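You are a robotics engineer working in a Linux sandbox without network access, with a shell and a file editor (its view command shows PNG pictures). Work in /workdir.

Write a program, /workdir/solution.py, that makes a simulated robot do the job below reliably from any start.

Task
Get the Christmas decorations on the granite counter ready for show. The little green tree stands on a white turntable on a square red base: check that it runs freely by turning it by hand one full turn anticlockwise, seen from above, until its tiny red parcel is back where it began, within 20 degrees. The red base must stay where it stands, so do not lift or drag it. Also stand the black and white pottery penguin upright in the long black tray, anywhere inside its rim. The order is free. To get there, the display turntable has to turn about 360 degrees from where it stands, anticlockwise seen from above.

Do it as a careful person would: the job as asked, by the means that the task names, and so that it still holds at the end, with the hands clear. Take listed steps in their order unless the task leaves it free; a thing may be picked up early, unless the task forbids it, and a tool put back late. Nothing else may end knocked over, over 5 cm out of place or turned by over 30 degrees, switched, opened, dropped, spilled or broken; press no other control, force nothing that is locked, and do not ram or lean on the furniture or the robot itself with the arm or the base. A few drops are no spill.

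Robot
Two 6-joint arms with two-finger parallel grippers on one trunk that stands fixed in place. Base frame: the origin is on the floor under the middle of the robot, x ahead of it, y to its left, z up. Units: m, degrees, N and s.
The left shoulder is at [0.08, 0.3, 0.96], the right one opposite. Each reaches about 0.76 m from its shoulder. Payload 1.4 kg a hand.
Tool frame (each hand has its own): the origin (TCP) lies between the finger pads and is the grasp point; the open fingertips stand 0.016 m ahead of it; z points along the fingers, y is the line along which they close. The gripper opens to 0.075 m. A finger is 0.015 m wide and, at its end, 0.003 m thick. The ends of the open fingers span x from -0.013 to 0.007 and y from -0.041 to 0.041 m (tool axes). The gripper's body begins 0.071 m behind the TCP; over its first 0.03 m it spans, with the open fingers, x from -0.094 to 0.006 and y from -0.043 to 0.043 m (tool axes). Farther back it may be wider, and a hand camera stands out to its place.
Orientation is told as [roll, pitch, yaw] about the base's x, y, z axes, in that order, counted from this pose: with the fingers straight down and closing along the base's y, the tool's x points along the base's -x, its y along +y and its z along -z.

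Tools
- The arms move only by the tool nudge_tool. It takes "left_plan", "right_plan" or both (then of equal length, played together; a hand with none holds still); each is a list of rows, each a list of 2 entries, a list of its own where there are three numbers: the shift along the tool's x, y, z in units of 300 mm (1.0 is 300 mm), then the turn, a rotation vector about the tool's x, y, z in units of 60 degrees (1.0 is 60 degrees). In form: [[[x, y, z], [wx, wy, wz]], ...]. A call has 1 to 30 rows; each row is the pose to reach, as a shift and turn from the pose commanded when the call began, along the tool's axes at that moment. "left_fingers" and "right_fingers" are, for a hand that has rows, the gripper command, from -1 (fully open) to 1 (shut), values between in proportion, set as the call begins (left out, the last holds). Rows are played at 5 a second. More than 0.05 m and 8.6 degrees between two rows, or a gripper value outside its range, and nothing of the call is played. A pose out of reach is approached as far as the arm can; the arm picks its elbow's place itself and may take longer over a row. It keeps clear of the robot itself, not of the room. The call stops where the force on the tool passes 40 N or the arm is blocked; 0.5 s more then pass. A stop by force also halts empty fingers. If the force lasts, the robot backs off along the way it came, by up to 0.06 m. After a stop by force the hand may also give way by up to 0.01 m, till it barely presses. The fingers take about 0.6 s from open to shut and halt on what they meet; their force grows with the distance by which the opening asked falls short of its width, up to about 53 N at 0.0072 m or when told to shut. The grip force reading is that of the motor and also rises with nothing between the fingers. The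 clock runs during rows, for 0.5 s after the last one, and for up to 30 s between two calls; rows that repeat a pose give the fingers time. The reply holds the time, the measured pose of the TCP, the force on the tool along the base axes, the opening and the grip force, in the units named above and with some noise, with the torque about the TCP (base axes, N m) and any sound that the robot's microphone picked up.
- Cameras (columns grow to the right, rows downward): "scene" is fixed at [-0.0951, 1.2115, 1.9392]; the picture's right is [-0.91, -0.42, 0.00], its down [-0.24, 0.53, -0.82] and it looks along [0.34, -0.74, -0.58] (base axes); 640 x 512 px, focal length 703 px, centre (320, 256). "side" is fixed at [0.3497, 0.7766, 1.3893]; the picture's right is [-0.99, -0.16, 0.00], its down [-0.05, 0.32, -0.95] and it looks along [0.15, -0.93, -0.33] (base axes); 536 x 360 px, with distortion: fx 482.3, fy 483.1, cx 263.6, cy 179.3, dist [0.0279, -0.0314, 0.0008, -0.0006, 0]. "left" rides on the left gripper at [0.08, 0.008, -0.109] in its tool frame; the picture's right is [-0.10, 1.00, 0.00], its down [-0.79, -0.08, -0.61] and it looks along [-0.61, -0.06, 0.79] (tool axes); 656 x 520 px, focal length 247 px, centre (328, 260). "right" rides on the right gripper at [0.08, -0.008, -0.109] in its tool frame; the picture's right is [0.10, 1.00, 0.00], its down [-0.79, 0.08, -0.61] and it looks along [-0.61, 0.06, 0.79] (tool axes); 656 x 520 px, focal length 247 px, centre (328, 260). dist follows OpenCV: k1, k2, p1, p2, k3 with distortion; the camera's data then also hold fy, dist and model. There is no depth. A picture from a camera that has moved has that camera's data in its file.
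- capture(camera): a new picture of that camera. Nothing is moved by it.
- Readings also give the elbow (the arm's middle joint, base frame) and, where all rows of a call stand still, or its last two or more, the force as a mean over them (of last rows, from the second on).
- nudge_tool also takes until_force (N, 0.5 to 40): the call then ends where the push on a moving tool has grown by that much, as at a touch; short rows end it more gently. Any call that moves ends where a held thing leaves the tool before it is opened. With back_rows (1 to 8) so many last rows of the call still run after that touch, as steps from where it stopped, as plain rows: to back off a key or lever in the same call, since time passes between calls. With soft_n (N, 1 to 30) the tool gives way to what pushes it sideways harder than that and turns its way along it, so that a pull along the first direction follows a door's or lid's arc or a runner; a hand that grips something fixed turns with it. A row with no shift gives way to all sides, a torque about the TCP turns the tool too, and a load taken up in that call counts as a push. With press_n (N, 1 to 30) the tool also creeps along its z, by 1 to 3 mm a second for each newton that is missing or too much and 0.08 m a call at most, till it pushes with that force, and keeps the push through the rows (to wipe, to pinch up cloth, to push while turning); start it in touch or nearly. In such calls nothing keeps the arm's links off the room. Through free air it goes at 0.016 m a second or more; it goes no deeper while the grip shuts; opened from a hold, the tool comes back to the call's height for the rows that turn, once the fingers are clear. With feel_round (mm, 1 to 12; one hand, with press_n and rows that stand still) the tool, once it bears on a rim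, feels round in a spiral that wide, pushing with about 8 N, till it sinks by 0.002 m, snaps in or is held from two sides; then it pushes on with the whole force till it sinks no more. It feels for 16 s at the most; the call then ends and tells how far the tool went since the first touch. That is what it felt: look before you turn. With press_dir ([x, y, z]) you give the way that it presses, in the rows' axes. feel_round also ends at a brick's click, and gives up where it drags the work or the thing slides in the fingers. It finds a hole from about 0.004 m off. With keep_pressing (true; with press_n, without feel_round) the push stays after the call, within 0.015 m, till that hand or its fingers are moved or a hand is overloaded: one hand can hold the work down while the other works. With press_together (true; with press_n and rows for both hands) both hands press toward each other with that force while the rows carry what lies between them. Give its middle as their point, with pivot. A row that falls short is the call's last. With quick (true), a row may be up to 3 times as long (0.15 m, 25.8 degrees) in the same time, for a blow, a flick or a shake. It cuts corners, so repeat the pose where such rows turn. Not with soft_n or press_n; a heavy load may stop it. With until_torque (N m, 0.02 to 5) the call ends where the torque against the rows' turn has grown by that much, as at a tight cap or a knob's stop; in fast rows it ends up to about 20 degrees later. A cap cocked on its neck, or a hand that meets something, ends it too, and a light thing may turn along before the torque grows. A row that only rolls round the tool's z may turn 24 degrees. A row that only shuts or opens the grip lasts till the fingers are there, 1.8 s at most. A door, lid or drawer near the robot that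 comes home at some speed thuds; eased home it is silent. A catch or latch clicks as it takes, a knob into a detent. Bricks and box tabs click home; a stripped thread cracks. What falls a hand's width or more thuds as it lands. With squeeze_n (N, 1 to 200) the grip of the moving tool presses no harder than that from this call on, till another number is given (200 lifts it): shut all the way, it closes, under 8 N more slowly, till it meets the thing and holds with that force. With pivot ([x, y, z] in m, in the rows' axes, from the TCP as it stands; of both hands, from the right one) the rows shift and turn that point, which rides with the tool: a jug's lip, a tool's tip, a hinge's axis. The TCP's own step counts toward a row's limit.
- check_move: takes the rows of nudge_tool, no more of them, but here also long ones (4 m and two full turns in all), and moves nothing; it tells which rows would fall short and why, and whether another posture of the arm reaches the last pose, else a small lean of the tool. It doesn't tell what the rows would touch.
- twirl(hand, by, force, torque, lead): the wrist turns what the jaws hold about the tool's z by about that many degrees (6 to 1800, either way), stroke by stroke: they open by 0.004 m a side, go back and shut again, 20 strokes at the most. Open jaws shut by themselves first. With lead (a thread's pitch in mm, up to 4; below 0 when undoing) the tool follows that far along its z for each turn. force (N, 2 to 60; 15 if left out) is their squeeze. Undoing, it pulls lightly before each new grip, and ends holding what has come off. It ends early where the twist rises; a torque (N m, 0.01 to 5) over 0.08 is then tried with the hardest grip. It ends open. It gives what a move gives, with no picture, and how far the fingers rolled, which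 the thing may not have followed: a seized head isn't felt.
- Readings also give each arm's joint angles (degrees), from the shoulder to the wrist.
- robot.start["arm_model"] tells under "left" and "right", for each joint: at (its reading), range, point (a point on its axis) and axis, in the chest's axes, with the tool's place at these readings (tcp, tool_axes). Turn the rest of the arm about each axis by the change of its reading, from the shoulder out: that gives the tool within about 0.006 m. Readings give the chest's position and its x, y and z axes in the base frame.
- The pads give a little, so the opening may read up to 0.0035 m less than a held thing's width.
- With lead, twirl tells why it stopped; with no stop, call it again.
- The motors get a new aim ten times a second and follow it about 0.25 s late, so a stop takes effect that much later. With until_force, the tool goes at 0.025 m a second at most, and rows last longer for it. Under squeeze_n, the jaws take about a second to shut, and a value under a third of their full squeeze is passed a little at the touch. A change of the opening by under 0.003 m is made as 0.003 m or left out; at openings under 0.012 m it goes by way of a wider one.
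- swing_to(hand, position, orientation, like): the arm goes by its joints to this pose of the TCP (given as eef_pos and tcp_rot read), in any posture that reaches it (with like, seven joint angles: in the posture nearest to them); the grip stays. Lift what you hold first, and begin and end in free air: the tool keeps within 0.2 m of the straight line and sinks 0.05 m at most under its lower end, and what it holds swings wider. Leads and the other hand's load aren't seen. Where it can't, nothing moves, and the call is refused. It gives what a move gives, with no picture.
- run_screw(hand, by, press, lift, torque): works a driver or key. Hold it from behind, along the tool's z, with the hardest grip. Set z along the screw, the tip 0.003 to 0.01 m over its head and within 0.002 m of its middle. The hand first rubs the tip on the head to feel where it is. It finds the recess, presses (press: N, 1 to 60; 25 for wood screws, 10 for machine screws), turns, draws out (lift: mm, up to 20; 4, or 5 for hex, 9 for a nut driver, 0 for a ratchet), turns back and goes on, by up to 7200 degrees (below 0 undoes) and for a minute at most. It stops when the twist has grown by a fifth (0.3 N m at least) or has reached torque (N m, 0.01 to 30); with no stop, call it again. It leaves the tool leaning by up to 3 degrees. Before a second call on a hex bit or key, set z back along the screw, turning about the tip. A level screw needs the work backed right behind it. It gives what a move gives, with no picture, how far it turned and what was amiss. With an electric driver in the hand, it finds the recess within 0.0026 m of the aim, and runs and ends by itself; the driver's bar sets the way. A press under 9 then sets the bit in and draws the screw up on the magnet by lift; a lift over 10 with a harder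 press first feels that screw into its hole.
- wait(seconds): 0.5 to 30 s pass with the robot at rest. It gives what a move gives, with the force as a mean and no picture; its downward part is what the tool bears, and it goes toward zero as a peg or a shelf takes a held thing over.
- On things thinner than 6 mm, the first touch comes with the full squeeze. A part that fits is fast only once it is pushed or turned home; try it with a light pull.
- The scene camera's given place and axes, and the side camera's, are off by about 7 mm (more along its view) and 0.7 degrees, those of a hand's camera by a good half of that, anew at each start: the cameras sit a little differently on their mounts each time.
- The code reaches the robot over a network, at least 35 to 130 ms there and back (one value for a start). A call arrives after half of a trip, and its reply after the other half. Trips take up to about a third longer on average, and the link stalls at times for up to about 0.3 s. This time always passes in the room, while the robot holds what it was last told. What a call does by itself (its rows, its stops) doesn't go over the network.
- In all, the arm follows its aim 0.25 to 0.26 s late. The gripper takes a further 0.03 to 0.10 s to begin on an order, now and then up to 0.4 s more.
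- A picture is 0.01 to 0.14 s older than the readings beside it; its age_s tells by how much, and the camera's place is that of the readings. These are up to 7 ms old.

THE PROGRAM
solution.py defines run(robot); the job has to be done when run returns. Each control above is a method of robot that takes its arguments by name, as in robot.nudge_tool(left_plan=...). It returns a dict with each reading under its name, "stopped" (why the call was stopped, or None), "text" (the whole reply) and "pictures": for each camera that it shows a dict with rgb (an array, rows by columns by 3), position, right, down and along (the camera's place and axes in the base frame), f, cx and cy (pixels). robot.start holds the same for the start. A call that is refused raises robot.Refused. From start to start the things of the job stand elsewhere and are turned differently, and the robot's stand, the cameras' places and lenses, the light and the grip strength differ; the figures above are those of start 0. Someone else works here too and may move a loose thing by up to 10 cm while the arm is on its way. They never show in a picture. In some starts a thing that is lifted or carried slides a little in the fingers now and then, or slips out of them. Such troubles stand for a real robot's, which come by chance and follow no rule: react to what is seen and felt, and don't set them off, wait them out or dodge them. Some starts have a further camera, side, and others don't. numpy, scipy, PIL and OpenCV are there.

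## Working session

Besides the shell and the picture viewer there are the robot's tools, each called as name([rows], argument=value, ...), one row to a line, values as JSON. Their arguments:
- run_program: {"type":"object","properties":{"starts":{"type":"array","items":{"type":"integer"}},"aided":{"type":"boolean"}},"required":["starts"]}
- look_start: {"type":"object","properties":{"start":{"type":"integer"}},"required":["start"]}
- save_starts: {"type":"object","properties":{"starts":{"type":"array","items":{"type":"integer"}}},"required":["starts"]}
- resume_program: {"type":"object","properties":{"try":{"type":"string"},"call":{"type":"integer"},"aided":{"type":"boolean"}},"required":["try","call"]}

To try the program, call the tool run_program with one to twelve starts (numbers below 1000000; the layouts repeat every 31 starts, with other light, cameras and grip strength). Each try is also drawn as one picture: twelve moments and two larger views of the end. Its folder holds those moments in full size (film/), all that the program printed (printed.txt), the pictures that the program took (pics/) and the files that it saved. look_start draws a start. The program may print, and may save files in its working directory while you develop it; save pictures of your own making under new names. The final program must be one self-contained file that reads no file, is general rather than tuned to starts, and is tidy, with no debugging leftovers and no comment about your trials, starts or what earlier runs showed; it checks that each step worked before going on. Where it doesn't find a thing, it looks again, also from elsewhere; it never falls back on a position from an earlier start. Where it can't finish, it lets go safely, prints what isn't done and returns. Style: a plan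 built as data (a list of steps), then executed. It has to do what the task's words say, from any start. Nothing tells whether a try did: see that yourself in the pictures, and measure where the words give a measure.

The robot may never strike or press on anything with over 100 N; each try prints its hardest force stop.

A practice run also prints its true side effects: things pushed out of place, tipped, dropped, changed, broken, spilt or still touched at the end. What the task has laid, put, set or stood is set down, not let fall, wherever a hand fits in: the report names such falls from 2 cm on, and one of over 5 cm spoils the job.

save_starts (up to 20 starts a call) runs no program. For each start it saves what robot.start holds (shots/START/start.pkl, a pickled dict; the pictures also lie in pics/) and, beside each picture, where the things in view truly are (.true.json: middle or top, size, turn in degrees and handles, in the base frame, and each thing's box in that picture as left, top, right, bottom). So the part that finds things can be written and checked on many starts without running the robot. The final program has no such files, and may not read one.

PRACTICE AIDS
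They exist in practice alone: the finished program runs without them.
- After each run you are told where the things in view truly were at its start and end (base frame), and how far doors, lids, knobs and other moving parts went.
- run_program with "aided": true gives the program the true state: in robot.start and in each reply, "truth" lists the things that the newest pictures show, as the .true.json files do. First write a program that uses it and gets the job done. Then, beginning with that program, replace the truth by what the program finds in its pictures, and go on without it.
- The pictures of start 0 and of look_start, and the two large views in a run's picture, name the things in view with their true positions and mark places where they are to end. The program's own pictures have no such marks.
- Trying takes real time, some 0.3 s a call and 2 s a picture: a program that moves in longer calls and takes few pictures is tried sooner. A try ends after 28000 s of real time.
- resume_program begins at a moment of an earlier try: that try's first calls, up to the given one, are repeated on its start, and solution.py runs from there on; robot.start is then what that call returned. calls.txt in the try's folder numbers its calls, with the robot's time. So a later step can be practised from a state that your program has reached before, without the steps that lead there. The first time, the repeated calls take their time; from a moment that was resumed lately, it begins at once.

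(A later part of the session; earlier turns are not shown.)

```bash
cd /workdir; cat src/a_geometry.py src/b_things.py src/c_vision.py
```

```text
"""Turn the little tree's turntable once round and stand the penguin in the tray.

The arm's own readings are only good to a few centimetres, so every contact is guided by the
camera on the same hand: the outline of each thing's shape is fitted to its picture.
Lengths are in metres and angles in degrees.
"""
from collections import namedtuple

import cv2
import numpy as np
from scipy.ndimage import map_coordinates
from scipy.optimize import least_squares
from scipy.spatial.transform import Rotation


class Trouble(Exception):
    """A step did not have the result that it should have."""


# ---------------------------------------------------------------- geometry

UP = np.array([0.0, 0.0, 1.0])
FINGERS_DOWN = np.diag([-1.0, 1.0, -1.0])


class Pose(namedtuple("Pose", "p R")):
    """A frame: its origin p, and its axes as the columns of R."""

    def to_base(self, points):
        return self.p + np.asarray(points) @ self.R.T

    def to_local(self, points):
        return (np.asarray(points) - self.p) @ self.R

    def shifted(self, by):
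        return Pose(self.p + by, self.R)

    def toward(self, other, share):
        return Pose(self.p + share * (other.p - self.p), turn(share * turn_between(self.R, other.R)) @ self.R)

    def carrying(self, inner):
        """The pose of something whose pose in this frame is `inner`."""
        return Pose(self.to_base(inner.p), self.R @ inner.R)

    def inverse(self):
        return Pose(-self.p @ self.R, self.R.T)


def turn(vector):
    return Rotation.from_rotvec(vector).as_matrix()


def turn_between(first, second):
    return Rotation.from_matrix(second @ first.T).as_rotvec()


def yaw(angle):
    return turn(np.radians(angle) * UP)


def heading(angle):
    return np.array([np.cos(np.radians(angle)), np.sin(np.radians(angle)), 0.0])


def bearing(vector):
    return np.degrees(np.arctan2(vector[1], vector[0]))


def wrap(angle):
    return (angle + 180) % 360 - 180


def normalised(vectors):
    return vectors / (np.linalg.norm(vectors, axis=-1, keepdims=True) + 1e-12)


def tool_axes(angles):
    return Rotation.from_euler("xyz", angles, degrees=True).as_matrix() @ FINGERS_DOWN


def pointing(azimuth, dip):
    """Tool axes with the fingers toward azimuth, dip below the level, and the camera beneath."""
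    return tool_axes([0, dip - 90, azimuth])


def lathe(profile, corners=36):
    spokes = np.array([heading(a) for a in np.arange(corners) * 360 / corners])
    return np.vstack([radius * spokes + height * UP for radius, height in profile])


def rounded_plate(half_x, half_y, radius, height):
    corners = lathe([(radius, height)], 16) @ yaw(11.25).T
    return corners + np.sign(corners) * [half_x - radius, half_y - radius, 0]


def ball(radius, height):
    angles = np.radians(np.linspace(-90, 90, 17))
    return lathe(zip(radius * np.cos(angles), height + radius * np.sin(angles)), 24)


def grid(xs, ys, zs):
    return np.array([[x, y, z] for x in xs for y in ys for z in zs], float)


def both_sides(points):
    return np.vstack([points, np.asarray(points) * [1, -1, 1]])


# ---------------------------------------------------------------- what the things look like

# parts:  convex pieces, each with the colour in which its outline shows; on one axis, later ones hide earlier ones
# probes: points that must (True) or must not (False) have a colour; those of a round thing
#         are given with x along the line of sight
# anchor: a point that has the first probes' colour, and the pixel stride of the search for it
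# repeat: the turn about its axis after which the thing's outline is the same again
Thing = namedtuple("Thing", "name parts probes anchor stride round repeat")

COUNTER_HEIGHT = 0.934
COUNTER_TOP = grid(np.linspace(0.58, 0.8, 16), np.linspace(-0.3, 0.5, 60), [COUNTER_HEIGHT])

DISC_TOP = 0.0578
DISC = lathe([(0.055, 0.052), (0.055, DISC_TOP)], 48)
CONES = [(0.0328, 0.0696, 0.125), (0.026, 0.0997, 0.1435), (0.0173, 0.1276, 0.160)]  # radius, foot, tip
TREE = [lathe([(radius, foot), (0, tip)], 48) for radius, foot, tip in CONES]
RED_BASE = np.vstack([rounded_plate(0.0594, 0.0594, 0.003, 0.0082), rounded_plate(0.0594, 0.0594, 0.003, 0.047),
                      rounded_plate(0.0585, 0.0585, 0.0021, 0.0491), rounded_plate(0.0565, 0.0565, 0.0005, 0.05)])
DISPLAY = Thing(
    "tree display",
    parts=[(RED_BASE, "red"), (DISC, "white")] + [(cone, "green") for cone in TREE],
    probes=[(both_sides([[0, 0.021, 0.076], [0, 0.008, 0.085], [0, 0.015, 0.105], [0, 0.008, 0.133]]), "green", True),
            (both_sides([[0, 0.042, 0.085], [0, 0.034, 0.11], [0, 0.023, 0.14], [0, 0.004, 0.175]]), "green", False),
            (grid([-0.058], [-0.04, 0, 0.04], [0.015, 0.035]), "red", True),
            (grid([-0.046], [-0.012, 0, 0.012], [DISC_TOP]), "red", False),
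            (grid([-0.046], [-0.012, 0, 0.012], [DISC_TOP]), "green", False)],
    anchor=[0, 0, 0.09], stride=4, round=True, repeat=90)

# The parcels' corners, in the turntable's frame with the red one on its x axis.
PARCELS = {"red": grid([0.0315, 0.045], [-0.006, 0.006], [DISC_TOP, 0.0695]),
           "gold": grid([-0.028, -0.018], [0.030, 0.040], [DISC_TOP, 0.0665])}

# The penguin faces along its x axis.
HEAD_RADIUS = 0.0202
HEAD = np.array([0, 0, 0.1008])
BEAK_TIP = np.array([0.033, 0, 0.0995])
BEAK = np.vstack([grid([0.02], [-0.004, 0.004], [0.0955, 0.1035]), BEAK_TIP])
BODY = lathe([(0.0225, 0), (0.0278, 0.008), (0.0295, 0.02), (0.0303, 0.04), (0.0278, 0.055), (0.0254, 0.068), (0.0189, 0.083)])
BELLY = both_sides([[0.0252, 0.0102, 0.0626], [0.0276, 0.015, 0.0387], [0.0293, 0.0079, 0.0204],
                    [0.0279, 0.003, 0.0656], [0.0338, 0.003, 0.0403], [0.0305, 0.003, 0.0193]])
WING = np.vstack([lathe([(1, 0)], 8) * size + middle for size, middle in (
    ([0.0027, 0.002, 0], [0, 0.0258, 0.0735]), ([0.0033, 0.0013, 0], [0, 0.038, 0.0512]),
    ([0.0027, 0.0029, 0], [0, 0.0365, 0.028]))])
FOOT = grid([0.018, 0.036], [0.004, 0.02], [0, 0.008])
SCARF = lathe([(0.0224, 0.081), (0.0224, 0.0881), (0.017, 0.0881)], 24).reshape(3, 24, 3)[:, :4].reshape(-1, 3)
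PENGUIN = Thing(
    "penguin",
    parts=[(BODY, "glossy"), (ball(HEAD_RADIUS, HEAD[2]), "glossy"), (WING, "glossy"), (WING * [1, -1, 1], "glossy"),
           (BELLY, "white"), (BEAK, None), (FOOT, None), (FOOT * [1, -1, 1], None)]
    + [(SCARF @ yaw(angle).T, "red") for angle in range(0, 360, 45)],
    probes=[(both_sides([[-0.021, 0.004, 0.0835], [-0.017, 0.012, 0.0835], [-0.011, 0.017, 0.0835]]), "red", True),
            (both_sides([[0, 0.03, 0.0835], [-0.022, 0.01, 0.071], [-0.016, 0.006, 0.098]]), "red", False),
            (both_sides([[0, 0.012, 0.1], [0, 0.007, 0.112]]), "pied", True),
            (grid([0], [-0.018, 0, 0.018], [0.02, 0.035, 0.05]), "pied", True),
            (both_sides([[0, 0.028, 0.1], [0, 0.021, 0.12], [0, 0.004, 0.131], [0, 0.035, 0.085]]), "pied", False)],
    anchor=[-0.021, 0, 0.0835], stride=2, round=True, repeat=360)

TRAY_FLOOR, TRAY_RIM = 0.004, 0.022
TRAY_INSIDE = np.array([0.193, 0.053])
TRAY = Thing(
    "tray",
    parts=[(np.vstack([rounded_plate(0.194, 0.055, 0.014, 0.001), rounded_plate(0.2, 0.06, 0.02, 0.02),
                       rounded_plate(0.2, 0.06, 0.02, TRAY_RIM)]), "black")],
    probes=[(grid(np.linspace(-0.15, 0.15, 5), [-0.025, 0.025], [0.011]), "black", True),
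            (grid(np.linspace(-0.18, 0.18, 7), [-0.05, 0.05], [0.011]), "black", True),
            (grid([-0.185, 0.185], [-0.04, 0, 0.04], [0.011]), "black", True),
            (grid(np.linspace(-0.18, 0.18, 9), [-0.09], [0.011]), "black", False),
            (grid(np.linspace(-0.18, 0.18, 9), [0.09], [0.011]), "black", False),
            (grid([-0.23, 0.23], [-0.04, 0, 0.04], [0.011]), "black", False)],
    anchor=[0, 0, 0.011], stride=7, round=False, repeat=180)

# The front of the upright that divides the shelves behind the tray; its x axis points into them.
POST_SIDE = 0.0235
WALL_SIDE = -0.29       # the tall cupboard's side, from the post
POST = Thing(
    "shelves' post",
    parts=[(grid([0], [-POST_SIDE, POST_SIDE], [0, 0.32]), "wood")],
    probes=[(grid([0], [-0.016, 0, 0.016], [0.012, 0.04, 0.08, 0.14, 0.2]), "wood", True),
            (grid([0], [-0.04], [0.015, 0.05, 0.09, 0.14, 0.2]), "wood", False),
            (grid([0], [0.04], [0.015, 0.05, 0.09, 0.14, 0.2]), "wood", False),
            (grid([0], [-0.016, 0, 0.016], [-0.012, -0.02]), "wood", False)],
    anchor=[0, 0, 0.04], stride=4, round=False, repeat=1)

# A finger's outline as its hand's camera sees it, in the tool frame with the gripper shut.
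FINGER_EDGE = np.array([[-0.0399, 0, -0.0348], [-0.0177, 0, 0.0001], [-0.0049, 0, 0.0144], [0.0053, 0, 0.0142],
                        [0.0069, 0.0021, 0.0133], [0.0084, 0.0061, -0.0159], [0.0089, 0.0202, -0.0508]])
FINGER = np.vstack([FINGER_EDGE, grid([-0.06, 0.011], [0, 0.028], [-0.062])])
GRIPPER_BODY = grid([-0.094, 0.012], [-0.045, 0.045], [-0.058, -0.14])


# ---------------------------------------------------------------- seeing

Sighting = namedtuple("Sighting", "pose quality length")     # the share of the outline that fits, and its length


def ramp(values, low, high):
    return np.clip((values - low) / (high - low), 0, 1)


class View:
    """A picture, taken from a camera whose axes are the picture's right, down and along."""

    def __init__(self, picture, camera, in_front=()):
        self.camera = camera
        self.focal = picture["f"]
        self.centre = np.array([picture["cx"], picture["cy"]]) - 0.5
        self.rgb = np.asarray(picture["rgb"])[..., :3].astype(np.float32)
        self.size = np.array(self.rgb.shape[1::-1])
        self.hidden = cv2.dilate(self.silhouette(in_front), np.ones((7, 7), np.uint8)) > 0
        r, g, b = cv2.split(cv2.GaussianBlur(self.rgb, (0, 0), 0.7))
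        log_r, log_g, log_b = np.log([r + 10, g + 10, b + 10])
        granite = self.project(COUNTER_TOP)
        granite = granite[self.shows(granite)]
        warmth, wood = (tint / max(np.percentile(self.pick(tint, granite) if len(granite) > 30 else tint, 60), 10)
                        for tint in (r - b, (r + g) / 2 - b / 2))
        white = ramp(b / np.median(g[~self.hidden]), 1.3, 2.2) * ramp(log_b - log_r, -0.65, -0.45)
        red, green = ramp(log_r - 2 * log_g + log_b, 0.2, 0.55), ramp(log_g - log_r, 0, 0.2)
        black = ramp(warmth, 0.85, 0.5) * (1 - green)
        self.colours = {"red": red, "green": green, "black": black, "pied": np.maximum(black, white) * (1 - red),
                        "wood": ramp(cv2.GaussianBlur(wood, (0, 0), 1.5), 1.2, 1.7),
                        "gold": ramp(log_g - log_b, 0.35, 0.6) * ramp(log_r - log_g, -0.1, 0.05)}
        self.contrasts = {"red": np.maximum(r - 2 * g + b, 0), "green": np.maximum(2 * g - r - b, 0), "white": b,
                          "grey": b - r, "glossy": np.maximum(70 * ramp(warmth, 1.3, 0), 50 * white),
                          "black": 40 * ramp(warmth, 0.95, 0.35), "wood": 30 * wood}

    def project(self, points):
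        local = self.camera.to_local(points)
        return self.centre + self.focal * local[..., :2] / np.maximum(local[..., 2:], 1e-3)

    def rays(self, pixels):
        return normalised(np.column_stack([(pixels - self.centre) / self.focal, np.ones(len(pixels))]) @ self.camera.R.T)

    def silhouette(self, solids):
        mask = np.zeros(self.size[::-1], np.uint8)
        for solid in solids:
            cv2.fillConvexPoly(mask, cv2.convexHull(np.round(self.project(solid)).astype(np.int32)), 1)
        return mask

    def pick(self, image, pixels):
        index = np.clip(np.round(pixels).astype(int), 0, self.size - 1)
        return image[index[..., 1], index[..., 0]]

    def shows(self, pixels, border=0):
        return ((pixels > border) & (pixels < self.size - 1 - border)).all(-1) & ~self.pick(self.hidden, pixels)

    def edges(self, colour, pixels, normals, reach):
        """Where the colour falls off most within reach along each normal, and how steeply."""
        steps = np.arange(-reach - 2.5, reach + 2.51, 0.5)
        line = pixels[:, None] + steps[:, None] * normals[:, None]
        values = map_coordinates(self.contrasts[colour], [line[..., 1], line[..., 0]], order=1, mode="nearest")
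        kernel = np.array([0.3, 0.7, 1, 1, 0, -1, -1, -0.7, -0.3]) / 3
        fall = np.lib.stride_tricks.sliding_window_view(values, len(kernel), axis=1) @ kernel
        steps = steps[4:-4]
        best = np.argmax((fall * np.exp(-0.5 * (steps / (1.5 * reach)) ** 2))[:, 1:-1], axis=1) + 1
        before, peak, after = (fall[np.arange(len(pixels)), best + k] for k in (-1, 0, 1))
        offset = steps[best] + 0.5 * np.clip(0.5 * (before - after) / np.minimum(before - 2 * peak + after, -1e-6), -1, 1)
        return pixels + normals * offset[:, None], peak


def calibrate(picture, tool, opening):
    """The hand camera's true pose in the tool frame, from where the open fingers appear in it."""
    axes = Rotation.from_matrix(np.array([picture[key] for key in ("right", "down", "along")]).T).as_matrix()
    view = View(picture, Pose(tool.to_local(picture["position"]), tool.R.T @ axes))
    counts = [14, 5, 3, 2, 7, 16]
    points = np.vstack([a + (b - a) * (np.arange(n)[:, None] + 0.5) / n
                        for a, b, n in zip(FINGER_EDGE, FINGER_EDGE[1:], counts)])
    points = both_sides(points + [0, opening / 2, 0])
    tangents = both_sides(np.repeat(np.diff(FINGER_EDGE, axis=0), counts, axis=0))
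    outward = np.repeat([1, -1], sum(counts))[:, None]
    spread = np.repeat([0.006, 0.012], 3)

    def seen(model, change):
        return view.project(Pose(change[:3], turn(change[3:])).to_base(model))

    change = np.zeros(6)
    for reach in (22, 16, 10, 6, 4, 3, 2, 2):
        pixels = seen(points, change)
        normals = normalised(seen(points + 0.01 * tangents, change) - pixels)[:, ::-1] * [1, -1] * outward
        targets, strength = view.edges("grey", pixels, normals, reach)
        clear = strength > 15
        change = least_squares(lambda x: np.r_[((seen(points, x) - targets) * normals).sum(1)[clear], x / spread],
                               change, loss="cauchy", f_scale=0.3 * reach, x_scale=1e-3).x
    if np.mean(clear & (np.linalg.norm(targets - pixels, axis=1) < 1)) < 0.5:
        return view.camera
    fingers = Pose(change[:3], turn(change[3:]))
    return Pose(fingers.to_local(view.camera.p), fingers.R.T @ view.camera.R)


def outline(view, thing, pose):
    """The thing's visible outline: for each part its colour, points on it and outward normals."""
    eye = pose.to_local(view.camera.p)
    parts = sorted(thing.parts, key=lambda part: round(part[0].mean(0)[:2] @ eye[:2], 6))
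    labels = np.full(view.size[::-1], -1, np.int8)
    hulls = []
    for k, (points, _) in enumerate(parts):
        pixels = np.clip(view.project(pose.to_base(points)), -3000, 3000)
        order = cv2.convexHull(pixels.astype(np.float32), returnPoints=False)[:, 0]
        cv2.fillConvexPoly(labels, np.round(pixels[order] * 16).astype(np.int32), k, shift=4)
        hulls.append((points[order], pixels[order]))
    for k, (points, corners) in enumerate(hulls):
        colour = parts[k][1]
        sides = np.roll(corners, -1, axis=0) - corners
        lengths = np.linalg.norm(sides, axis=1) + 1e-9
        starts = np.r_[0, np.cumsum(lengths)]
        marks = np.arange(1.5, starts[-1], 3.0)
        side = np.searchsorted(starts, marks, "right") - 1
        share = ((marks - starts[side]) / lengths[side])[:, None]
        samples = points[side] + share * (np.roll(points, -1, axis=0) - points)[side]
        pixels = view.project(pose.to_base(samples))
        normals = normalised(sides[side])[:, ::-1] * [1, -1]
        normals *= np.sign(((pixels - corners.mean(0)) * normals).sum(1))[:, None]
        beyond = view.pick(labels, pixels + 2 * normals)
        alike = [i for i, part in enumerate(parts) if part[1] == colour]
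        keep = (view.shows(pixels, 4) & (view.pick(labels, pixels - 1.5 * normals) == k)
                & (beyond < k) & ~np.isin(beyond, alike))
        if colour and keep.any():
            yield colour, samples[keep], normals[keep]


def fit(view, thing, guess, reaches, shift=0.02, lean=4.0, spin=10.0):
    """Lay the thing's outline on the picture's edges, about within shift, lean and spin of the guess."""
    spread = np.r_[np.broadcast_to(shift, 3), np.radians([lean, lean, spin])]
    change, quality = np.zeros(6), 0.0

    def posed(x):
        return Pose(guess.p + x[:3], guess.R @ turn(x[3:]))

    def misfit(x):
        return ((view.project(posed(x).to_base(points)) - targets) * normals).sum(1)

    for reach in reaches:
        found = [(samples, out, *view.edges(colour, view.project(posed(change).to_base(samples)), out, reach))
                 for colour, samples, out in outline(view, thing, posed(change))]
        if sum(len(part[0]) for part in found) < 20:
            return Sighting(guess, 0.0, 0.0)
        points, normals, targets, strength = (np.concatenate(column) for column in zip(*found))
        clear = strength > 6
        for _ in range(4):
            error = misfit(change)
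            slope = np.stack([(misfit(change + 1e-6 * e) - error) / 1e-6 for e in np.eye(6)], axis=1)
            weight = clear / (1 + (error / (0.3 * reach)) ** 2) / max(1, 0.5 * reach) ** 2
            change = change - np.linalg.solve(slope.T @ (weight[:, None] * slope) + np.diag(spread ** -2.0),
                                              slope.T @ (weight * error) + change / spread ** 2)
        quality = np.mean(clear & (np.abs(error) < 1.5))
    return Sighting(posed(change), quality, len(points) * np.linalg.norm(view.camera.to_local(posed(change).to_base(thing.anchor))))


def facing(rays, axis):
    """Frames with z along the axis and x as nearly along each ray as can be."""
    across = normalised(np.cross(axis, rays))
    return np.stack([np.cross(across, axis), across, np.broadcast_to(axis, across.shape)], axis=-1)


def likeness(view, thing, origins, frames):
    """From 0 to 1 for each pose: how well the colours at the thing's probes agree."""
    score = np.ones(len(origins))
    for k, (points, colour, wanted) in enumerate(thing.probes):
        pixels = view.project(origins[:, None] + points @ frames.transpose(0, 2, 1))
        shown = view.shows(pixels)
        agree = view.pick(view.colours[colour], pixels)
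        agree = np.where(shown, agree if wanted else 1 - agree, 0.3 if k == 0 else 0.6)
        score *= agree.mean(1)
    return score


def likeness_at(view, thing, pose):
    ray = pose.to_base(thing.anchor) - view.camera.p
    frames = facing(ray[None], pose.R[:, 2]) if thing.round else pose.R[None]
    return likeness(view, thing, pose.p[None], frames)[0]


def candidates(view, thing):
    """The few poses on the counter, anywhere in the picture, whose colours agree best."""
    usable = (view.colours[thing.probes[0][1]] > 0.5) & ~view.hidden
    rays = view.rays(np.argwhere(usable[::thing.stride, ::thing.stride])[:, ::-1] * thing.stride)
    ranges = 0.09 * 1.05 ** np.arange(44)
    anchors = view.camera.p + rays[:, None] * ranges[:, None]
    ray, step = np.nonzero(np.abs(anchors[..., 2] - thing.anchor[2] - COUNTER_HEIGHT) < 0.025 + 0.08 * ranges)
    if not len(ray):
        return []
    choices = [facing(rays[ray], UP)] if thing.round else \
        [np.broadcast_to(yaw(a), (len(ray), 3, 3)) for a in range(0, thing.repeat, 10)]
    origins = [anchors[ray, step] - frames @ thing.anchor for frames in choices]
    scores = np.concatenate([likeness(view, thing, *each) for each in zip(origins, choices)])
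    origins, frames, best = np.concatenate(origins), np.concatenate(choices), []
    while len(best) < 3 and scores.max() > 0.12:
        k = np.argmax(scores)
        best.append(Pose(origins[k], frames[k]))
        scores[np.linalg.norm(origins - origins[k], axis=1) < 0.03] = 0
    return best


def follow(view, thing, expected, **leeway):
    """The thing's pose if it is about where it is expected, or None."""
    sighting = fit(view, thing, expected, (9, 6, 4, 3, 2, 2), **leeway)
    return sighting.pose if sighting.quality > 0.3 and likeness_at(view, thing, sighting.pose) > 0.12 else None


def find(view, thing):
    """The thing's pose, sought all over the picture, or None."""
    spins = range(0, thing.repeat, 30) if thing.round else [0]
    sightings = [fit(view, thing, Pose(pose.p, pose.R @ yaw(spin)), (10, 7, 5, 3, 2), spin=15)
                 for pose in candidates(view, thing) for spin in spins]
    sightings = [s for s in sightings if s.quality > 0.4 and likeness_at(view, thing, s.pose) > 0.15]
    if not sightings:
        return None
    return max(sightings, key=lambda s: s.length * s.quality ** 2 * likeness_at(view, thing, s.pose)).pose


def parcel_angle(view, display):
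    """The red parcel's bearing on the display, from both parcels against the disc and the tree, or None."""
    tree = view.silhouette([display.to_base(cone) for cone in TREE]) > 0
    backdrop = cv2.erode(view.silhouette([display.to_base(DISC)]) | tree, np.ones((3, 3), np.uint8)) & ~view.hidden
    eye = display.to_local(view.camera.p)
    angles = np.arange(0, 360, 1.5)
    score = np.zeros(len(angles))
    for colour, parcel in PARCELS.items():
        before = (backdrop * (2 * view.colours[colour] - 1)).astype(np.float32)
        behind = before * ~tree
        for k, angle in enumerate(angles):
            corners = parcel @ yaw(angle).T
            middle = corners.mean(0)
            evidence = before if (eye - middle)[:2] @ middle[:2] > 0 else behind
            mask = view.silhouette([display.to_base(corners)])
            score[k] += cv2.mean(evidence, mask)[0] * cv2.countNonZero(mask)
    if score.max() < 0.15 * (0.012 * view.focal / np.linalg.norm(eye)) ** 2:
        return None
    best = angles[np.argmax(score)]
    offsets = wrap(angles - best)
    return best + np.average(offsets, weights=np.maximum(score - 0.8 * score.max(), 0) * (abs(offsets) < 30))


def standing_on(view, penguin, plane, height):
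    """The penguin fitted anew as standing at a height in the plane's frame, which fixes its range."""
    eye, head = plane.to_local(view.camera.p), plane.to_local(penguin.to_base(HEAD))
    foot = eye + (head - eye) * (height + HEAD[2] - eye[2]) / (head[2] - eye[2]) - HEAD
    guess = Pose(plane.to_base(foot), plane.R @ yaw(bearing(plane.R.T @ penguin.R[:, 0])))
    return fit(view, PENGUIN, guess, (4, 3, 2, 2), shift=(0.02, 0.02, 0.001), lean=1).pose
```

```bash
cd /workdir; cat src/d_arm.py src/f_penguin.py src/g_plan.py
```

```text
# ---------------------------------------------------------------- the arms

FULL_OPENING = 0.075
JOINTS = [0, 1, 3, 4, 5, 6]     # the readings that belong to the six joints
STRAIGHTEST_ELBOW = 17


class Arm:
    """One arm with its gripper and camera. `aim` is the pose last commanded, `tool` the one read."""

    def __init__(self, cell, side):
        self.cell, self.side = cell, side
        model = cell.readings["arm_model"][side]
        chest = np.array(cell.readings["chest position"])
        self.rest_joints = np.array(model["at"])[JOINTS]
        self.limits = np.array(model["range"])[JOINTS].T
        self.pivots = np.array(model["point"])[JOINTS] + chest
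        self.axes = normalised(np.array(model["axis"])[JOINTS])
        self.rest_tool = Pose(np.array(model["tcp"]) + chest, Rotation.from_matrix(np.array(model["tool_axes"]).T).as_matrix())
        self.aim = self.home = self.tool
        self.mount = calibrate(cell.readings["pictures"][side], self.tool, self.opening)

    @property
    def tool(self):
        return Pose(np.array(self.cell.readings[self.side + "_eef_pos"]), tool_axes(self.cell.readings[self.side + "_tcp_rot"]))

    @property
    def opening(self):
        return self.cell.readings[self.side + "_width"]

    @property
    def lag(self):
        """How far from its aim the soft arm has come to rest."""
        return self.tool.p - self.aim.p

    def azimuth_to(self, point):
        return bearing(point - self.pivots[0])

    def solve(self, pose, joints=(0, 40, 80, 0, 90, 0)):
        """Joint angles that reach the pose, or None."""
        joints = np.array(joints, float)
        for _ in range(40):
            link, pivots, axes = Pose(np.zeros(3), np.eye(3)), [], []
            for pivot, axis, R in zip(self.pivots, self.axes, turn(self.axes * np.radians(joints - self.rest_joints)[:, None])):
                pivots.append(link.to_base(pivot))
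                axes.append(link.R @ axis)
                link = Pose(link.to_base(pivot - R @ pivot), link.R @ R)
            tip = link.to_base(self.rest_tool.p)
            error = np.r_[pose.p - tip, 0.2 * turn_between(link.R @ self.rest_tool.R, pose.R)]
            if np.linalg.norm(error) < 4e-4:
                return joints if joints[2] > STRAIGHTEST_ELBOW else None
            slope = np.hstack([np.cross(axes, tip - np.array(pivots)), 0.2 * np.array(axes)]).T
            step = np.degrees(np.linalg.solve(slope.T @ slope + 1e-4 * np.eye(6), slope.T @ error))
            joints = np.clip(joints + step * min(1, 20 / np.abs(step).max()), *self.limits)
        return None

    def reaches(self, *poses):
        return all(self.solve(pose) is not None for pose in poses)

    def within_reach(self, pose, limit=0.03):
        """The pose, drawn toward the shoulder by a little if it has to be."""
        for back in np.linspace(0, limit, 16):
            nearer = pose.shifted(-back * heading(self.azimuth_to(pose.p)))
            if self.reaches(nearer):
                return nearer
        return pose

    def move(self, *waypoints, opening=None, pace=0.03, **options):
        """Go through the waypoints in straight lines, by at most `pace` a row."""
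        path = [self.aim]
        for goal in waypoints:
            start = path[-1]
            angle = np.degrees(np.linalg.norm(turn_between(start.R, goal.R)))
            count = int(np.ceil(max(np.linalg.norm(goal.p - start.p) / pace, angle / 6, 1)))
            path += [start.toward(goal, k / count) for k in range(1, count + 1)]
        if not self.reaches(*path[1:]):
            raise Trouble(f"the {self.side} arm can't reach where it has to go")
        if opening is not None:
            options[self.side + "_fingers"] = float(1 - 2 * opening / FULL_OPENING)
        path = path[1:] + path[-1:]
        for first in range(0, len(path), 30):
            self.play(path[first:first + 30], options)

    def play(self, poses, options):
        rows = [[(self.aim.to_local(pose.p) / 0.3).tolist(),
                 (np.degrees(self.aim.R.T @ turn_between(self.aim.R, pose.R)) / 60).tolist()] for pose in poses]
        try:
            self.cell.readings = self.cell.robot.nudge_tool(**{self.side + "_plan": rows}, **options)
        except self.cell.robot.Refused as refusal:
            raise Trouble(f"a move was refused: {refusal}")
        self.aim = poses[-1]
        if self.cell.readings["stopped"] or np.linalg.norm(self.lag) > 0.045:
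            self.aim = self.tool
            raise Trouble(f"the {self.side} arm stopped short: {self.cell.readings['stopped'] or 'it is held back'}")

    def aim_for(self, goal):
        """The aim moved on by what the soft arm still lacks to be at the goal."""
        return self.within_reach(Pose(goal.p - self.lag, goal.R @ self.tool.R.T @ self.aim.R))

    def set_fingers(self, opening, **options):
        self.move(*[self.aim] * 3, opening=opening, **options)

    def look(self):
        tool, finger = self.tool, FINGER + [0, self.opening / 2, 0]
        picture = self.cell.robot.capture(camera=self.side)["pictures"][self.side]
        return View(picture, tool.carrying(self.mount),
                    [tool.to_base(solid) for solid in (finger, finger * [1, -1, 1], GRIPPER_BODY)])

    def look_at(self, thing, expected, within):
        """A new view and the thing's pose in it, which has to be near the one expected."""
        view = self.look()
        pose = (within < 0.03 and follow(view, thing, expected)) or find(view, thing)
        if pose is None:
            raise Trouble(f"lost sight of the {thing.name}")
        if np.linalg.norm(pose.to_base(thing.anchor[2] * UP) - expected.to_base(thing.anchor[2] * UP)) > within:
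            raise Trouble(f"the {thing.name} is no longer where it stood")
        return view, pose

    def back_away(self):
        """Draw the open fingers off whatever is between them."""
        self.move(self.within_reach(self.aim.shifted(0.02 * UP - 0.08 * self.aim.R[:, 2])), pace=0.015)


class Cell:
    """The robot, its newest readings, and the places from which its hands look over the counter."""

    def __init__(self, robot):
        self.robot, self.readings = robot, robot.start
        self.left, self.right = Arm(self, "left"), Arm(self, "right")
        self.raised = set()

    def parking(self, arm):
        return Pose(np.array([0.31, 0.27 if arm is self.left else -0.21, 1.0]), pointing(0, 80))

    def lookouts(self, arm):
        places = {"left": [(0.38, 0.24, 1.15, -5), (0.40, 0.12, 1.17, -20), (0.40, 0.30, 1.12, 10)],
                  "right": [(0.38, -0.17, 1.15, 12), (0.40, -0.05, 1.17, 25), (0.41, -0.18, 1.12, 0)]}
        return [Pose(np.array(place[:3]), pointing(place[3], 45)) for place in places[arm.side]]

    def bring(self, arm, pose, opening=0):
        """Take one hand to a pose high before the counter, with the other out of its way."""
        for other in self.raised - {arm}:
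            self.park(other)
        if arm not in self.raised:
            arm.move(self.parking(arm), opening=0)
            self.raised.add(arm)
        arm.move(pose, pose, pose, opening=opening)

    def park(self, arm):
        arm.move(self.lookouts(arm)[0], self.parking(arm))
        self.raised.discard(arm)

    def park_all(self):
        for arm in list(self.raised):
            self.park(arm)

    def seek(self, things, arms):
        """Look from one place after another till one picture shows all the things."""
        for arm in arms:
            for lookout in self.lookouts(arm):
                self.bring(arm, lookout)
                view = arm.look()
                poses = [find(view, thing) for thing in things]
                if None not in poses:
                    return view, poses
        raise Trouble("can't find the " + " and the ".join(thing.name for thing in things))


# ---------------------------------------------------------------- moving the penguin

HAND_BALLS = np.array([[-0.02, 0.04, -0.045, 0.03], [-0.02, -0.04, -0.045, 0.03], [-0.045, 0, -0.09, 0.06],
                       [-0.045, 0, -0.16, 0.05], [-0.045, 0, -0.23, 0.05], [0.08, 0, -0.109, 0.02]])  # middle, radius


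class Penguin:
    """Takes the penguin by its head, carries it low over the rim and sets it down in the tray."""

    OPENING = 0.054         # little more than the head, as the penguin may stand close to a post
    SQUEEZE = 30
    CARRY_HEIGHT = 0.034
    SAG, DROOP = 0.016, 3   # how far the soft arm sinks and tips under the penguin's weight
    PLAY = 0.009            # how much friction holds the hand up as it reaches out, and lets it down as it draws in

    def __init__(self, cell):
        self.cell = cell
        self.arm = self.azimuth = None
        self.penguin = self.tray = self.display = None
        self.beak = 0
        self.origin = self.goal = self.in_hand = None
        self.close_by = False

    def lifted(self, pose, height):
        """Where to aim so that the loaded hand comes to rest that high over the pose."""
        return Pose(pose.p + (height + self.SAG) * UP + 0.005 * pose.R[:, 2],
                    pose.R @ turn(np.radians([0, -self.DROOP, 0])))

    def grasp(self, arm, azimuth):
        """The steepest grasp from that azimuth from which the arm can still lift, and its dip."""
        head, level = self.penguin.to_base(HEAD), self.tray.R @ yaw(-bearing(self.tray.R[:, 0]))
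        for dip in range(26, 1, -2):
            R = level @ pointing(azimuth, dip)
            pose = Pose(head - R @ (PAD + [0, -self.beak * BEAK_LENGTH / 2, np.interp(dip, [10, 18], [0.006, 0])]), R)
            spare = np.interp(dip, [12, 18], [-0.008, 0.006]) * heading(arm.azimuth_to(head))
            if arm.reaches(pose, self.lifted(pose, self.CARRY_HEIGHT).shifted(spare)):
                return pose, dip
        return pose, 0

    def clearance(self, pose):
        """The least gap between the hand and the tree display on the way in to this pose."""
        if self.display is None:
            return 1.0
        middles = self.display.to_local(np.vstack([pose.to_base(HAND_BALLS[:, :3] - [0, 0, back]) for back in (0, 0.05, 0.1)]))
        radii = np.tile(HAND_BALLS[:, 3], 3)
        girth = np.interp(middles[:, 2] - radii, [0.05, 0.07, 0.16, 0.2], [0.085, 0.035, 0, -0.1])
        return (np.hypot(*middles[:, :2].T) - radii - girth).min()

    def choose_grasp(self, arms):
        """The arm and azimuth that give a steep grasp, square to the shelves and clear of the display."""
        def merit(choice):
            arm, azimuth = choice
            pose, dip = self.grasp(arm, azimuth)
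            distance = np.linalg.norm(pose.p - arm.pivots[0])
            return min(dip, 18) + 0.2 * dip - 0.2 * abs(azimuth) - 40 * distance - 1000 * max(0.02 - self.clearance(pose), 0)

        self.arm, self.azimuth = max([(arm, arm.azimuth_to(self.penguin.p) + aside)
                                      for arm in arms for aside in (0, -10, 10, -20, 20, -32, 32)], key=merit)

    def survey(self):
        arms = [self.cell.right, self.cell.left]
        view, (penguin, self.tray) = self.cell.seek([PENGUIN, TRAY], arms)
        self.penguin, self.display, self.beak = standing_on(view, penguin, self.tray, 0), find(view, DISPLAY), 0
        self.choose_grasp(arms)
        middle = (self.tray.p + self.place()) / 2
        azimuth = 0.6 * self.arm.azimuth_to(middle)
        self.cell.bring(self.arm, self.arm.within_reach(Pose(middle - 0.16 * heading(azimuth) + 0.22 * UP, pointing(azimuth, 45)), 0.1))
        view = self.arm.look()
        penguin, tray = find(view, PENGUIN), find(view, TRAY)
        if penguin is None or tray is None:
            raise Trouble("lost sight of the penguin or the tray")
        self.penguin, self.tray = standing_on(view, penguin, tray, 0), tray
        self.choose_grasp([self.arm])

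    def place(self):
        """The point on the tray's middle line nearest the penguin, well clear of the ends."""
        return self.tray.to_base([np.clip(self.tray.to_local(self.penguin.p)[0], -0.11, 0.11), 0, TRAY_FLOOR])

    def approach(self):
        """Come up to the head in stages, keeping the goal in step with where the readings put the penguin."""
        arm, place, surveyed = self.arm, self.place(), self.penguin.p
        self.close_by = True
        for back, above, within in ((0.10, 0.035, 0.04), (0.055, 0.012, 0.025)):
            pose, _ = self.grasp(arm, self.azimuth)
            arm.move(pose.shifted(above * UP - back * pose.R[:, 2]), opening=self.OPENING, pace=0.02)
            view, self.penguin = arm.look_at(PENGUIN, self.penguin, within)
        if np.linalg.norm((self.penguin.p - surveyed)[:2]) > 0.022:
            raise Trouble("the penguin is no longer where it stood")
        self.goal = place + (self.penguin.p - surveyed) * [0.7, 0.7, 1]
        self.beak = beak_side(view, self.penguin)

    def reach_head(self):
        """Put the fingers round the head. Small steps stick and jump, so a miss is mended by coming in anew."""
        arm, head = self.arm, self.penguin.to_base(HEAD)
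        pose, dip = self.grasp(arm, self.azimuth)
        if not dip:
            raise Trouble("the penguin is out of reach")
        aim = pose.shifted(0.002 * pose.R[:, 2] - self.PLAY / 2 * UP)
        for tolerance in ([0.005, 0.003, 0.006], [0.006, 0.005, 0.007], [0.007, 0.008, 0.008]):
            arm.move(aim.shifted(0.003 * UP - 0.04 * aim.R[:, 2]), arm.within_reach(aim),
                     opening=self.OPENING + abs(self.beak) * BEAK_LENGTH, pace=0.008)
            _, self.penguin = arm.look_at(PENGUIN, self.penguin, 0.015)
            miss = pose.p + self.penguin.to_base(HEAD) - head - arm.tool.p
            if np.all(np.abs(miss @ pose.R) < tolerance):
                self.origin = self.penguin.to_base(HEAD) - self.tray.R @ HEAD
                return
            aim = aim.shifted(miss)
        raise Trouble("can't get the fingers round the penguin's head")

    def holding(self):
        return self.in_hand is not None and self.arm.opening > 1.7 * HEAD_RADIUS

    def look_at_load(self):
        """Find how the penguin hangs in the fingers; if the picture doesn't tell, it hangs as before."""
        if not self.holding():
            raise Trouble("the penguin is not in the fingers")
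        tool = self.arm.tool
        expected = tool.carrying(self.in_hand)
        self.penguin = follow(self.arm.look(), PENGUIN, expected, shift=(0.003, 0.003, 0.006)) or expected
        self.in_hand = tool.inverse().carrying(self.penguin)

    def upright_at(self, foot):
        """Where to aim so that the penguin stands upright with its foot there."""
        R = turn(np.cross(self.penguin.R[:, 2], self.tray.R[:, 2])) @ self.penguin.R
        return self.arm.aim_for(Pose(foot, R).carrying(self.in_hand.inverse()))

    def grip(self):
        self.in_hand = self.arm.tool.inverse().carrying(self.penguin)
        self.arm.set_fingers(0, squeeze_n=self.SQUEEZE)
        self.look_at_load()

    def over(self, place):
        return np.r_[place[:2], self.origin[2] + self.CARRY_HEIGHT]

    def lift(self):
        arm, tool = self.arm, self.arm.tool
        arm.move(*[arm.within_reach(self.lifted(tool, height)) for height in (0, self.CARRY_HEIGHT)], pace=0.01)
        self.look_at_load()
        if self.penguin.p[2] - self.origin[2] < 0.005:
            raise Trouble("the penguin hasn't come up with the hand")

    def carry(self):
        """Bring the penguin over the goal, just high enough to pass the tray's rim."""
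        arm, foot = self.arm, self.over(self.goal)
        there = self.upright_at(foot + self.PLAY * UP)
        rise = arm.aim.toward(there, 0.1)
        arm.move(arm.within_reach(rise.shifted((there.p - rise.p)[2] * UP)), there, pace=0.015)
        for _ in range(3):
            self.look_at_load()
            if np.linalg.norm((foot - self.penguin.p)[:2]) < 0.012:
                return
            arm.move(self.upright_at(foot), pace=0.015)
        raise Trouble("can't bring the penguin to where it has to go")

    def set_down(self):
        """Lower the penguin till the hand sinks no more, and let the tray take its whole weight."""
        arm = self.arm
        arm.move(self.upright_at(self.goal), pace=0.006)
        self.lower()
        self.look_at_load()
        if self.penguin.p[2] - self.goal[2] > 0.011:
            raise Trouble("the penguin doesn't come to rest where it should")

    def lower(self):
        arm, stalls = self.arm, 0
        for _ in range(20):
            height = arm.tool.p[2]
            arm.move(arm.aim.shifted(-0.005 * UP))
            stalls = stalls + 1 if height - arm.tool.p[2] < 0.0015 else 0
            if stalls == 2:
                break
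        arm.move(arm.within_reach(arm.tool))

    def let_go(self):
        self.arm.set_fingers(self.OPENING + BEAK_LENGTH)
        self.in_hand, self.close_by = None, False
        self.arm.back_away()

    def check_tray(self):
        view, (penguin, tray) = self.cell.seek([PENGUIN, TRAY], [self.arm])
        place = tray.to_local(standing_on(view, penguin, tray, TRAY_FLOOR).p)
        if np.any(np.abs(place[:2]) > TRAY_INSIDE - 0.02):
            raise Trouble("the penguin is not inside the rim")
        print(f"The penguin stands in the tray, {1000 * abs(place[1]):.0f} mm from its middle line.")

    def withdraw(self):
        """Put a penguin that is still held back where it stood, and take the hands away."""
        if self.holding():
            self.goal = self.origin
            if not attempt([self.carry, self.set_down]) and self.holding():
                attempt([self.lower])
        if self.close_by:
            self.let_go()
        self.cell.park_all()


# ---------------------------------------------------------------- the plan

Job = namedtuple("Job", "goal steps back_off tries")


def make_plan(cell):
    turntable, penguin = Turntable(cell), Penguin(cell)
    return [
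        Job("turn the turntable one full turn anticlockwise",
            steps=[turntable.find_display, turntable.reach_tree, turntable.turn_round, turntable.check_base],
            back_off=turntable.withdraw, tries=4),
        Job("stand the penguin in the tray",
            steps=[penguin.survey, penguin.approach, penguin.reach_head, penguin.grip, penguin.lift,
                   penguin.carry, penguin.set_down, penguin.let_go, penguin.check_tray],
            back_off=penguin.withdraw, tries=6),
    ]


def attempt(steps):
    for step in steps:
        try:
            step()
        except Trouble as trouble:
            print(f"{step.__name__.replace('_', ' ').capitalize()}: {trouble}.")
            return False
    return True


def run(robot):
    for job in make_plan(Cell(robot)):
        for _ in range(job.tries):
            done = attempt(job.steps)
            attempt([job.back_off])
            if done:
                break
        else:
            print(f"Not done: {job.goal}.")
```

```bash
cd /workdir; cat src/e_turn.py; cat off.py; cat geo.py; cat r1.py; cat v5.py; cat v8.py; cat x2.py
```

```text
# ---------------------------------------------------------------- turning the turntable

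PAD = np.array([-0.003, 0, 0.001])      # the middle of the finger pads, tool frame


class Turntable:
    """Pinches the tree's top tier lightly and swings the hand round it, as often as a full turn takes."""

    TIER_RADIUS, TIER_HEIGHT = CONES[-1][:2]
    SQUEEZE = 10
    TOLERANCE = 5

    def __init__(self, cell):
        self.cell = cell
        self.arm = self.dip = self.span = self.end = None
        self.display = self.stand = self.first_angle = None
        self.turned = 0.0

    def pose(self, azimuth, back=0.0):
        """The tool's pose with the tier between the pads, or that far back from it."""
        R = self.display.R @ pointing(azimuth - bearing(self.display.R[:, 0]), self.dip)
        return Pose(self.display.to_base(self.TIER_HEIGHT * UP) - R @ (PAD + [0, 0, back]), R)

    def swing(self, tool, angle, display_at_end):
        """Go round the tree, which the arm's readings put in a slightly different place from each side."""
        around = self.display.inverse().carrying(tool)
        self.arm.move(*[self.display.toward(display_at_end, share).carrying(Pose(np.zeros(3), yaw(share * angle))).carrying(around)
                        for share in np.linspace(0, 1, int(abs(angle) / 5) + 2)[1:]])

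    def adopt(self, display):
        """Keep the frame of the square base turned the same way from one sighting to the next."""
        before = 0 if self.display is None else bearing(self.display.R[:, 0])
        self.display = Pose(display.p, display.R @ yaw(90 * round((before - bearing(display.R[:, 0])) / 90)))

    def look(self, within=0.025):
        view, display = self.arm.look_at(DISPLAY, self.display, within)
        self.adopt(display)
        return view

    def find_display(self):
        _, (display,) = self.cell.seek([DISPLAY], [self.cell.left, self.cell.right])
        self.adopt(display)
        arms = [self.cell.left, self.cell.right][::1 if display.p[1] > 0 else -1]
        for self.dip, self.span in ((35, 76), (30, 76), (30, 63), (22, 63), (15, 47)):
            for self.arm in arms:
                self.end = self.arm.azimuth_to(display.p) + self.span / 2
                if self.arm.reaches(*[self.pose(azimuth, -0.02) for azimuth in (self.end - self.span, self.end)]):
                    return
        raise Trouble("the turntable is out of reach")

    def reach_tree(self):
        self.cell.bring(self.arm, self.pose(self.end, 0.13), FULL_OPENING)
        self.look(within=0.06)
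        self.arm.move(self.pose(self.end, 0.055))
        self.look()
        self.arm.move(self.pose(self.end), pace=0.012)
        self.measure(0)
        self.stand = self.display

    def measure(self, expected):
        """Update how far the disc has turned; `expected` is the change since the last measure."""
        self.turned += expected
        angle = parcel_angle(self.look(), self.display)
        if angle is None:
            self.arm.move(self.pose(self.end, 0.06))
            angle = parcel_angle(self.look(), self.display)
            self.arm.move(self.pose(self.end), pace=0.012)
        if angle is None:
            raise Trouble("can't make out the parcels")
        if self.first_angle is None:
            self.first_angle = angle
        self.turned += wrap(angle - self.first_angle - self.turned)

    def pinch(self):
        """Shut the fingers on the tier from both sides alike, so that the light base isn't pushed."""
        arm = self.arm
        self.look()
        aside = arm.tool.to_local(self.display.to_base(self.TIER_HEIGHT * UP))[1]
        if abs(aside) > 0.002:
            arm.move(arm.aim.shifted(aside * arm.aim.R[:, 1]))
        arm.set_fingers(0, squeeze_n=self.SQUEEZE)
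        if abs(arm.opening - 2 * self.TIER_RADIUS) > 0.012:
            raise Trouble("the fingers have missed the tree's top tier")
        self.look()

    def stroke(self, angle):
        """Swing back with open fingers, pinch, and swing forward by the angle."""
        self.swing(self.pose(self.end), -angle, self.display)
        self.pinch()
        self.swing(self.arm.tool, angle, self.stand)
        self.arm.set_fingers(FULL_OPENING)
        self.measure(angle)

    def turn_round(self):
        for _ in range(12):
            remaining = 360 - self.turned
            if abs(remaining) < self.TOLERANCE:
                return
            self.stroke(max(remaining / np.ceil(abs(remaining) / self.span), -8))
        raise Trouble(f"the turntable has turned by {self.turned:.0f} degrees")

    def check_base(self):
        shift = np.linalg.norm((self.display.p - self.stand.p)[:2])
        print(f"The turntable has turned by {self.turned:.0f} degrees; its base is {1000 * shift:.0f} mm from where it stood.")

    def withdraw(self):
        if self.arm in self.cell.raised:
            self.arm.set_fingers(FULL_OPENING)
            self.arm.back_away()
        self.cell.park_all()


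import sys,time
from ds import *
exec(''.join(open(f'/workdir/src/{n}.py').read() for n in('a_geometry','b_things','c_vision')))
np.set_printoptions(precision=4,suppress=True,linewidth=170)
def toolpose(r,h): return Pose(np.array(r[h+'_eef_pos']),tool_axes(r[h+'_tcp_rot']))
def cals(st): return {h:calibrate(st['pictures'][h],toolpose(st,h),st[h+'_width']) for h in('left','right')}
def mkview(r,h,cal):
    T=toolpose(r,h); w=r[h+'_width']; f=FINGER+[0,w/2,0]
    v=View(r['pictures'][h],Pose(T.to_base(cal.p),T.R@cal.R),[T.to_base(s) for s in(f,f*[1,-1,1],GRIPPER_BODY)]); v.tool=T; return v
def draw(v,items,size=400,pad=25,full=False):
    U=[v.project(p.to_base(s)) for th,p in items if p is not None for _,s,_ in outline(v,th,p)]
    U=np.vstack(U) if U else np.array([[0,0],[656,520.]])
    c=(U.min(0)+U.max(0))/2; h=(U.max(0)-U.min(0)).max()/2+pad
    if full: c=np.array([328,260]);h=328
    k=size/2/h
    im=cv2.warpAffine(v.rgb,np.array([[k,0,size/2-k*c[0]],[0,k,size/2-k*c[1]]]),(size,size),flags=cv2.INTER_LINEAR)
    im=(255*(np.clip(im,0,255)/255)**.7).astype(np.uint8)
    for u in U: cv2.circle(im,tuple(np.round((u-c)*k+size/2).astype(int)),1 if k>1.5 else 0,(0,255,255),-1)
    return np.ascontiguousarray(im[::-1,::-1])
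NAMES={'tree display':'turning tree display','penguin':'pottery penguin','tray':'long black tray'}
import pickle, numpy as np, cv2, json, glob
def load(s): return pickle.load(open(f'shots/{s}/start.pkl','rb'))
def truth(s):
    T={}
    for f in glob.glob(f'shots/{s}/pics/*.true.json'):
        for t in json.load(open(f))['things']: T[t['name']]=t
    return T
def ray(p,u,v):
    d=np.array(p['along'])+np.array(p['right'])*(u-p['cx'])/p['f']+np.array(p['down'])*(v-p['cy'])/p.get('fy',p['f'])
    return np.array(p['position']),d/np.linalg.norm(d)
def onplane(p,u,v,val,ax=2):
    o,d=ray(p,u,v); return o+d*(val-o[ax])/d[ax]
def proj(p,X):
    X=np.asarray(X,float)-p['position']; z=X@np.array(p['along'])
    return np.stack([p['cx']+p['f']*(X@np.array(p['right']))/z,p['cy']+p.get('fy',p['f'])*(X@np.array(p['down']))/z],-1)
def grid(img,k=2,step=50):
    im=cv2.resize(img,None,fx=k,fy=k,interpolation=cv2.INTER_CUBIC)
    for x in range(0,img.shape[1],step):
        cv2.line(im,(x*k,0),(x*k,im.shape[0]),(0,255,255),1); cv2.putText(im,str(x),(x*k+2,12),0,0.4,(255,255,255))
    for y in range(0,img.shape[0],step):
        cv2.line(im,(0,y*k),(im.shape[1],y*k),(0,255,255),1); cv2.putText(im,str(y),(2,y*k+12),0,0.4,(255,255,255))
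    return im
from off import *
import geo
exec(open('src/d_arm.py').read())
st=geo.load(0)
class R: start=st
cell=Cell(R)
if __name__=='__main__':
    print(st['arm_model']['left']['range'])
    for arm in (cell.left,):
        for z in (1.0356,1.08):
          for dip in (0,5,10,15,20,26):
            row=[]
            for off_ in (0,10,20,30,40):
                r=.6
                while arm.reaches(Pose(np.array([.08+r,.3,z]),pointing(off_,dip))): r+=.002
                row.append(round(r-.002,3))
            print(z,dip,row)
    for s in range(31):
        T=geo.truth(s); k='near cupboard left door'
        print(s,T[k]['centre'][:2] if k in T else None,T['left stocking holder']['centre'][:2] if 'left stocking holder' in T else None,end='; ')
from off import *
V=pickle.load(open('pviews.pkl','rb'))
def vw(o): return mkview(dict(o['r'],pictures={o['h']:o['pic']}),o['h'],Pose(*o['cal']))
def rectify(o):
    v=vw(o); p=Pose(*o['pose']); F=Pose(p.p,facing(normalised((p.p-v.camera.p)*[1,1,0])[None],p.R[:,2])[0])
    k=.0002; y=-(np.arange(500)-250)*k; z=.13-np.arange(720)*k
    X=F.to_base(np.stack(np.broadcast_arrays(0,y[None,:],z[:,None]),-1)); uv=v.project(X).astype(np.float32)
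    im=cv2.remap(v.rgb,uv[...,0],uv[...,1],cv2.INTER_CUBIC); im=(255*(np.clip(im,0,255)/255)**.6).astype(np.uint8)
    for a in range(0,500,50):
        for b in range(0,720,50): cv2.circle(im,(a,b),1,(0,255,255),-1)
    for b in range(0,720,50): cv2.putText(im,str(130-b//5),(2,b+4),0,.4,(0,255,255))
    e=F.to_local(v.camera.p); cv2.putText(im,f"{o['tag']} rel {o['rel']:.0f} cam {e[0]:.3f} {e[2]:.3f}",(30,714),0,.5,(255,255,0)); return im
if __name__=='__main__':
    pick=[]
    for want in (-4,-88,96,152):
        c=[o for o in V if o['d']<.25]; pick.append(min(c,key=lambda o:abs(o['rel']-want)+200*abs(o['d']-.17)))
    sheet([rectify(o) for o in pick],'pics/v5.png',4)
from off import *
from v5 import V,vw
from multiprocessing import Pool
import geo
def door(s):
    T=geo.truth(s)
    return np.array(T['near cupboard left door']['centre'][:2])-[.493,.448] if 'near cupboard left door' in T else np.array(T['left stocking holder']['centre'][:2])-[.245,-.49]
def one(i):
    o=V[i]; v=vw(o); t0=time.process_time(); p=find(v,PENGUIN); dt=time.process_time()-t0
    if p is None: return f"{o['tag'][:16]} d {o['d']:.2f} NONE"
    s=f"{o['tag'][:16]:16} d {o['d']:.2f} rel {o['rel']:4.0f} dyaw {wrap(bearing(p.R[:,0])-o['T']['yaw']+90):4.0f} q {fit(v,PENGUIN,p,(2,)).quality:.2f} l {likeness_at(v,PENGUIN,p):.2f} head {p.to_base(HEAD)} t {dt:.1f}"
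    if o['d']>.3:
        t=find(v,TRAY); q=find(v,POST)
        if t is not None:
            so=standing_on(v,p,t,0); s+=f" dr {1000*(np.linalg.norm(p.p-v.camera.p)-np.linalg.norm(so.p-v.camera.p)):.0f}"
            if q is None: s+=' POST NONE'
            else:
                n=int(o['tag'].split('start')[1].split('#')[0]); s+=f" post err {(1000*((q.p-so.p)[:2]-(door(n)+[.686,-.0675]-o['T']['centre'][:2]))).round()} q {fit(v,POST,q,(2,)).quality:.2f} l {likeness_at(v,POST,q):.2f} dz {1000*t.to_local(q.p)[2]:.0f}"
    return s
if __name__=='__main__':
    with Pool(8) as P: R=P.map(one,range(len(V)))
    open('/tmp/v8.txt','w').write('\n'.join(R))


def _run(robot):
    cell=Cell(robot); arm=cell.left
    view,(d,)=cell.seek([DISPLAY],[arm]); dbg('display',d.p)
    for dip in (0,10,20):
        P=lambda z: Pose(np.array([.70-.002*dip,.165,z]),pointing(0,dip))
        arm.move(P(1.12).shifted([-.06,0,0]),P(1.08),opening=.054); v=arm.look(); find(v,PENGUIN); find(v,DISPLAY)
        z0=1.05-.002*dip; arm.move(P(z0),pace=.01)
        for z in np.arange(z0,z0-.075,-.005):
            arm.move(P(z))
            if arm.lag[2]>.014: break
        v=arm.look(); find(v,PENGUIN); dbg('CAMERA at',v.camera.p)
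        arm.move(P(1.1),pace=.01)
    arm.move(P(1.12).shifted([-.1,0,0])); cell.park_all()
```

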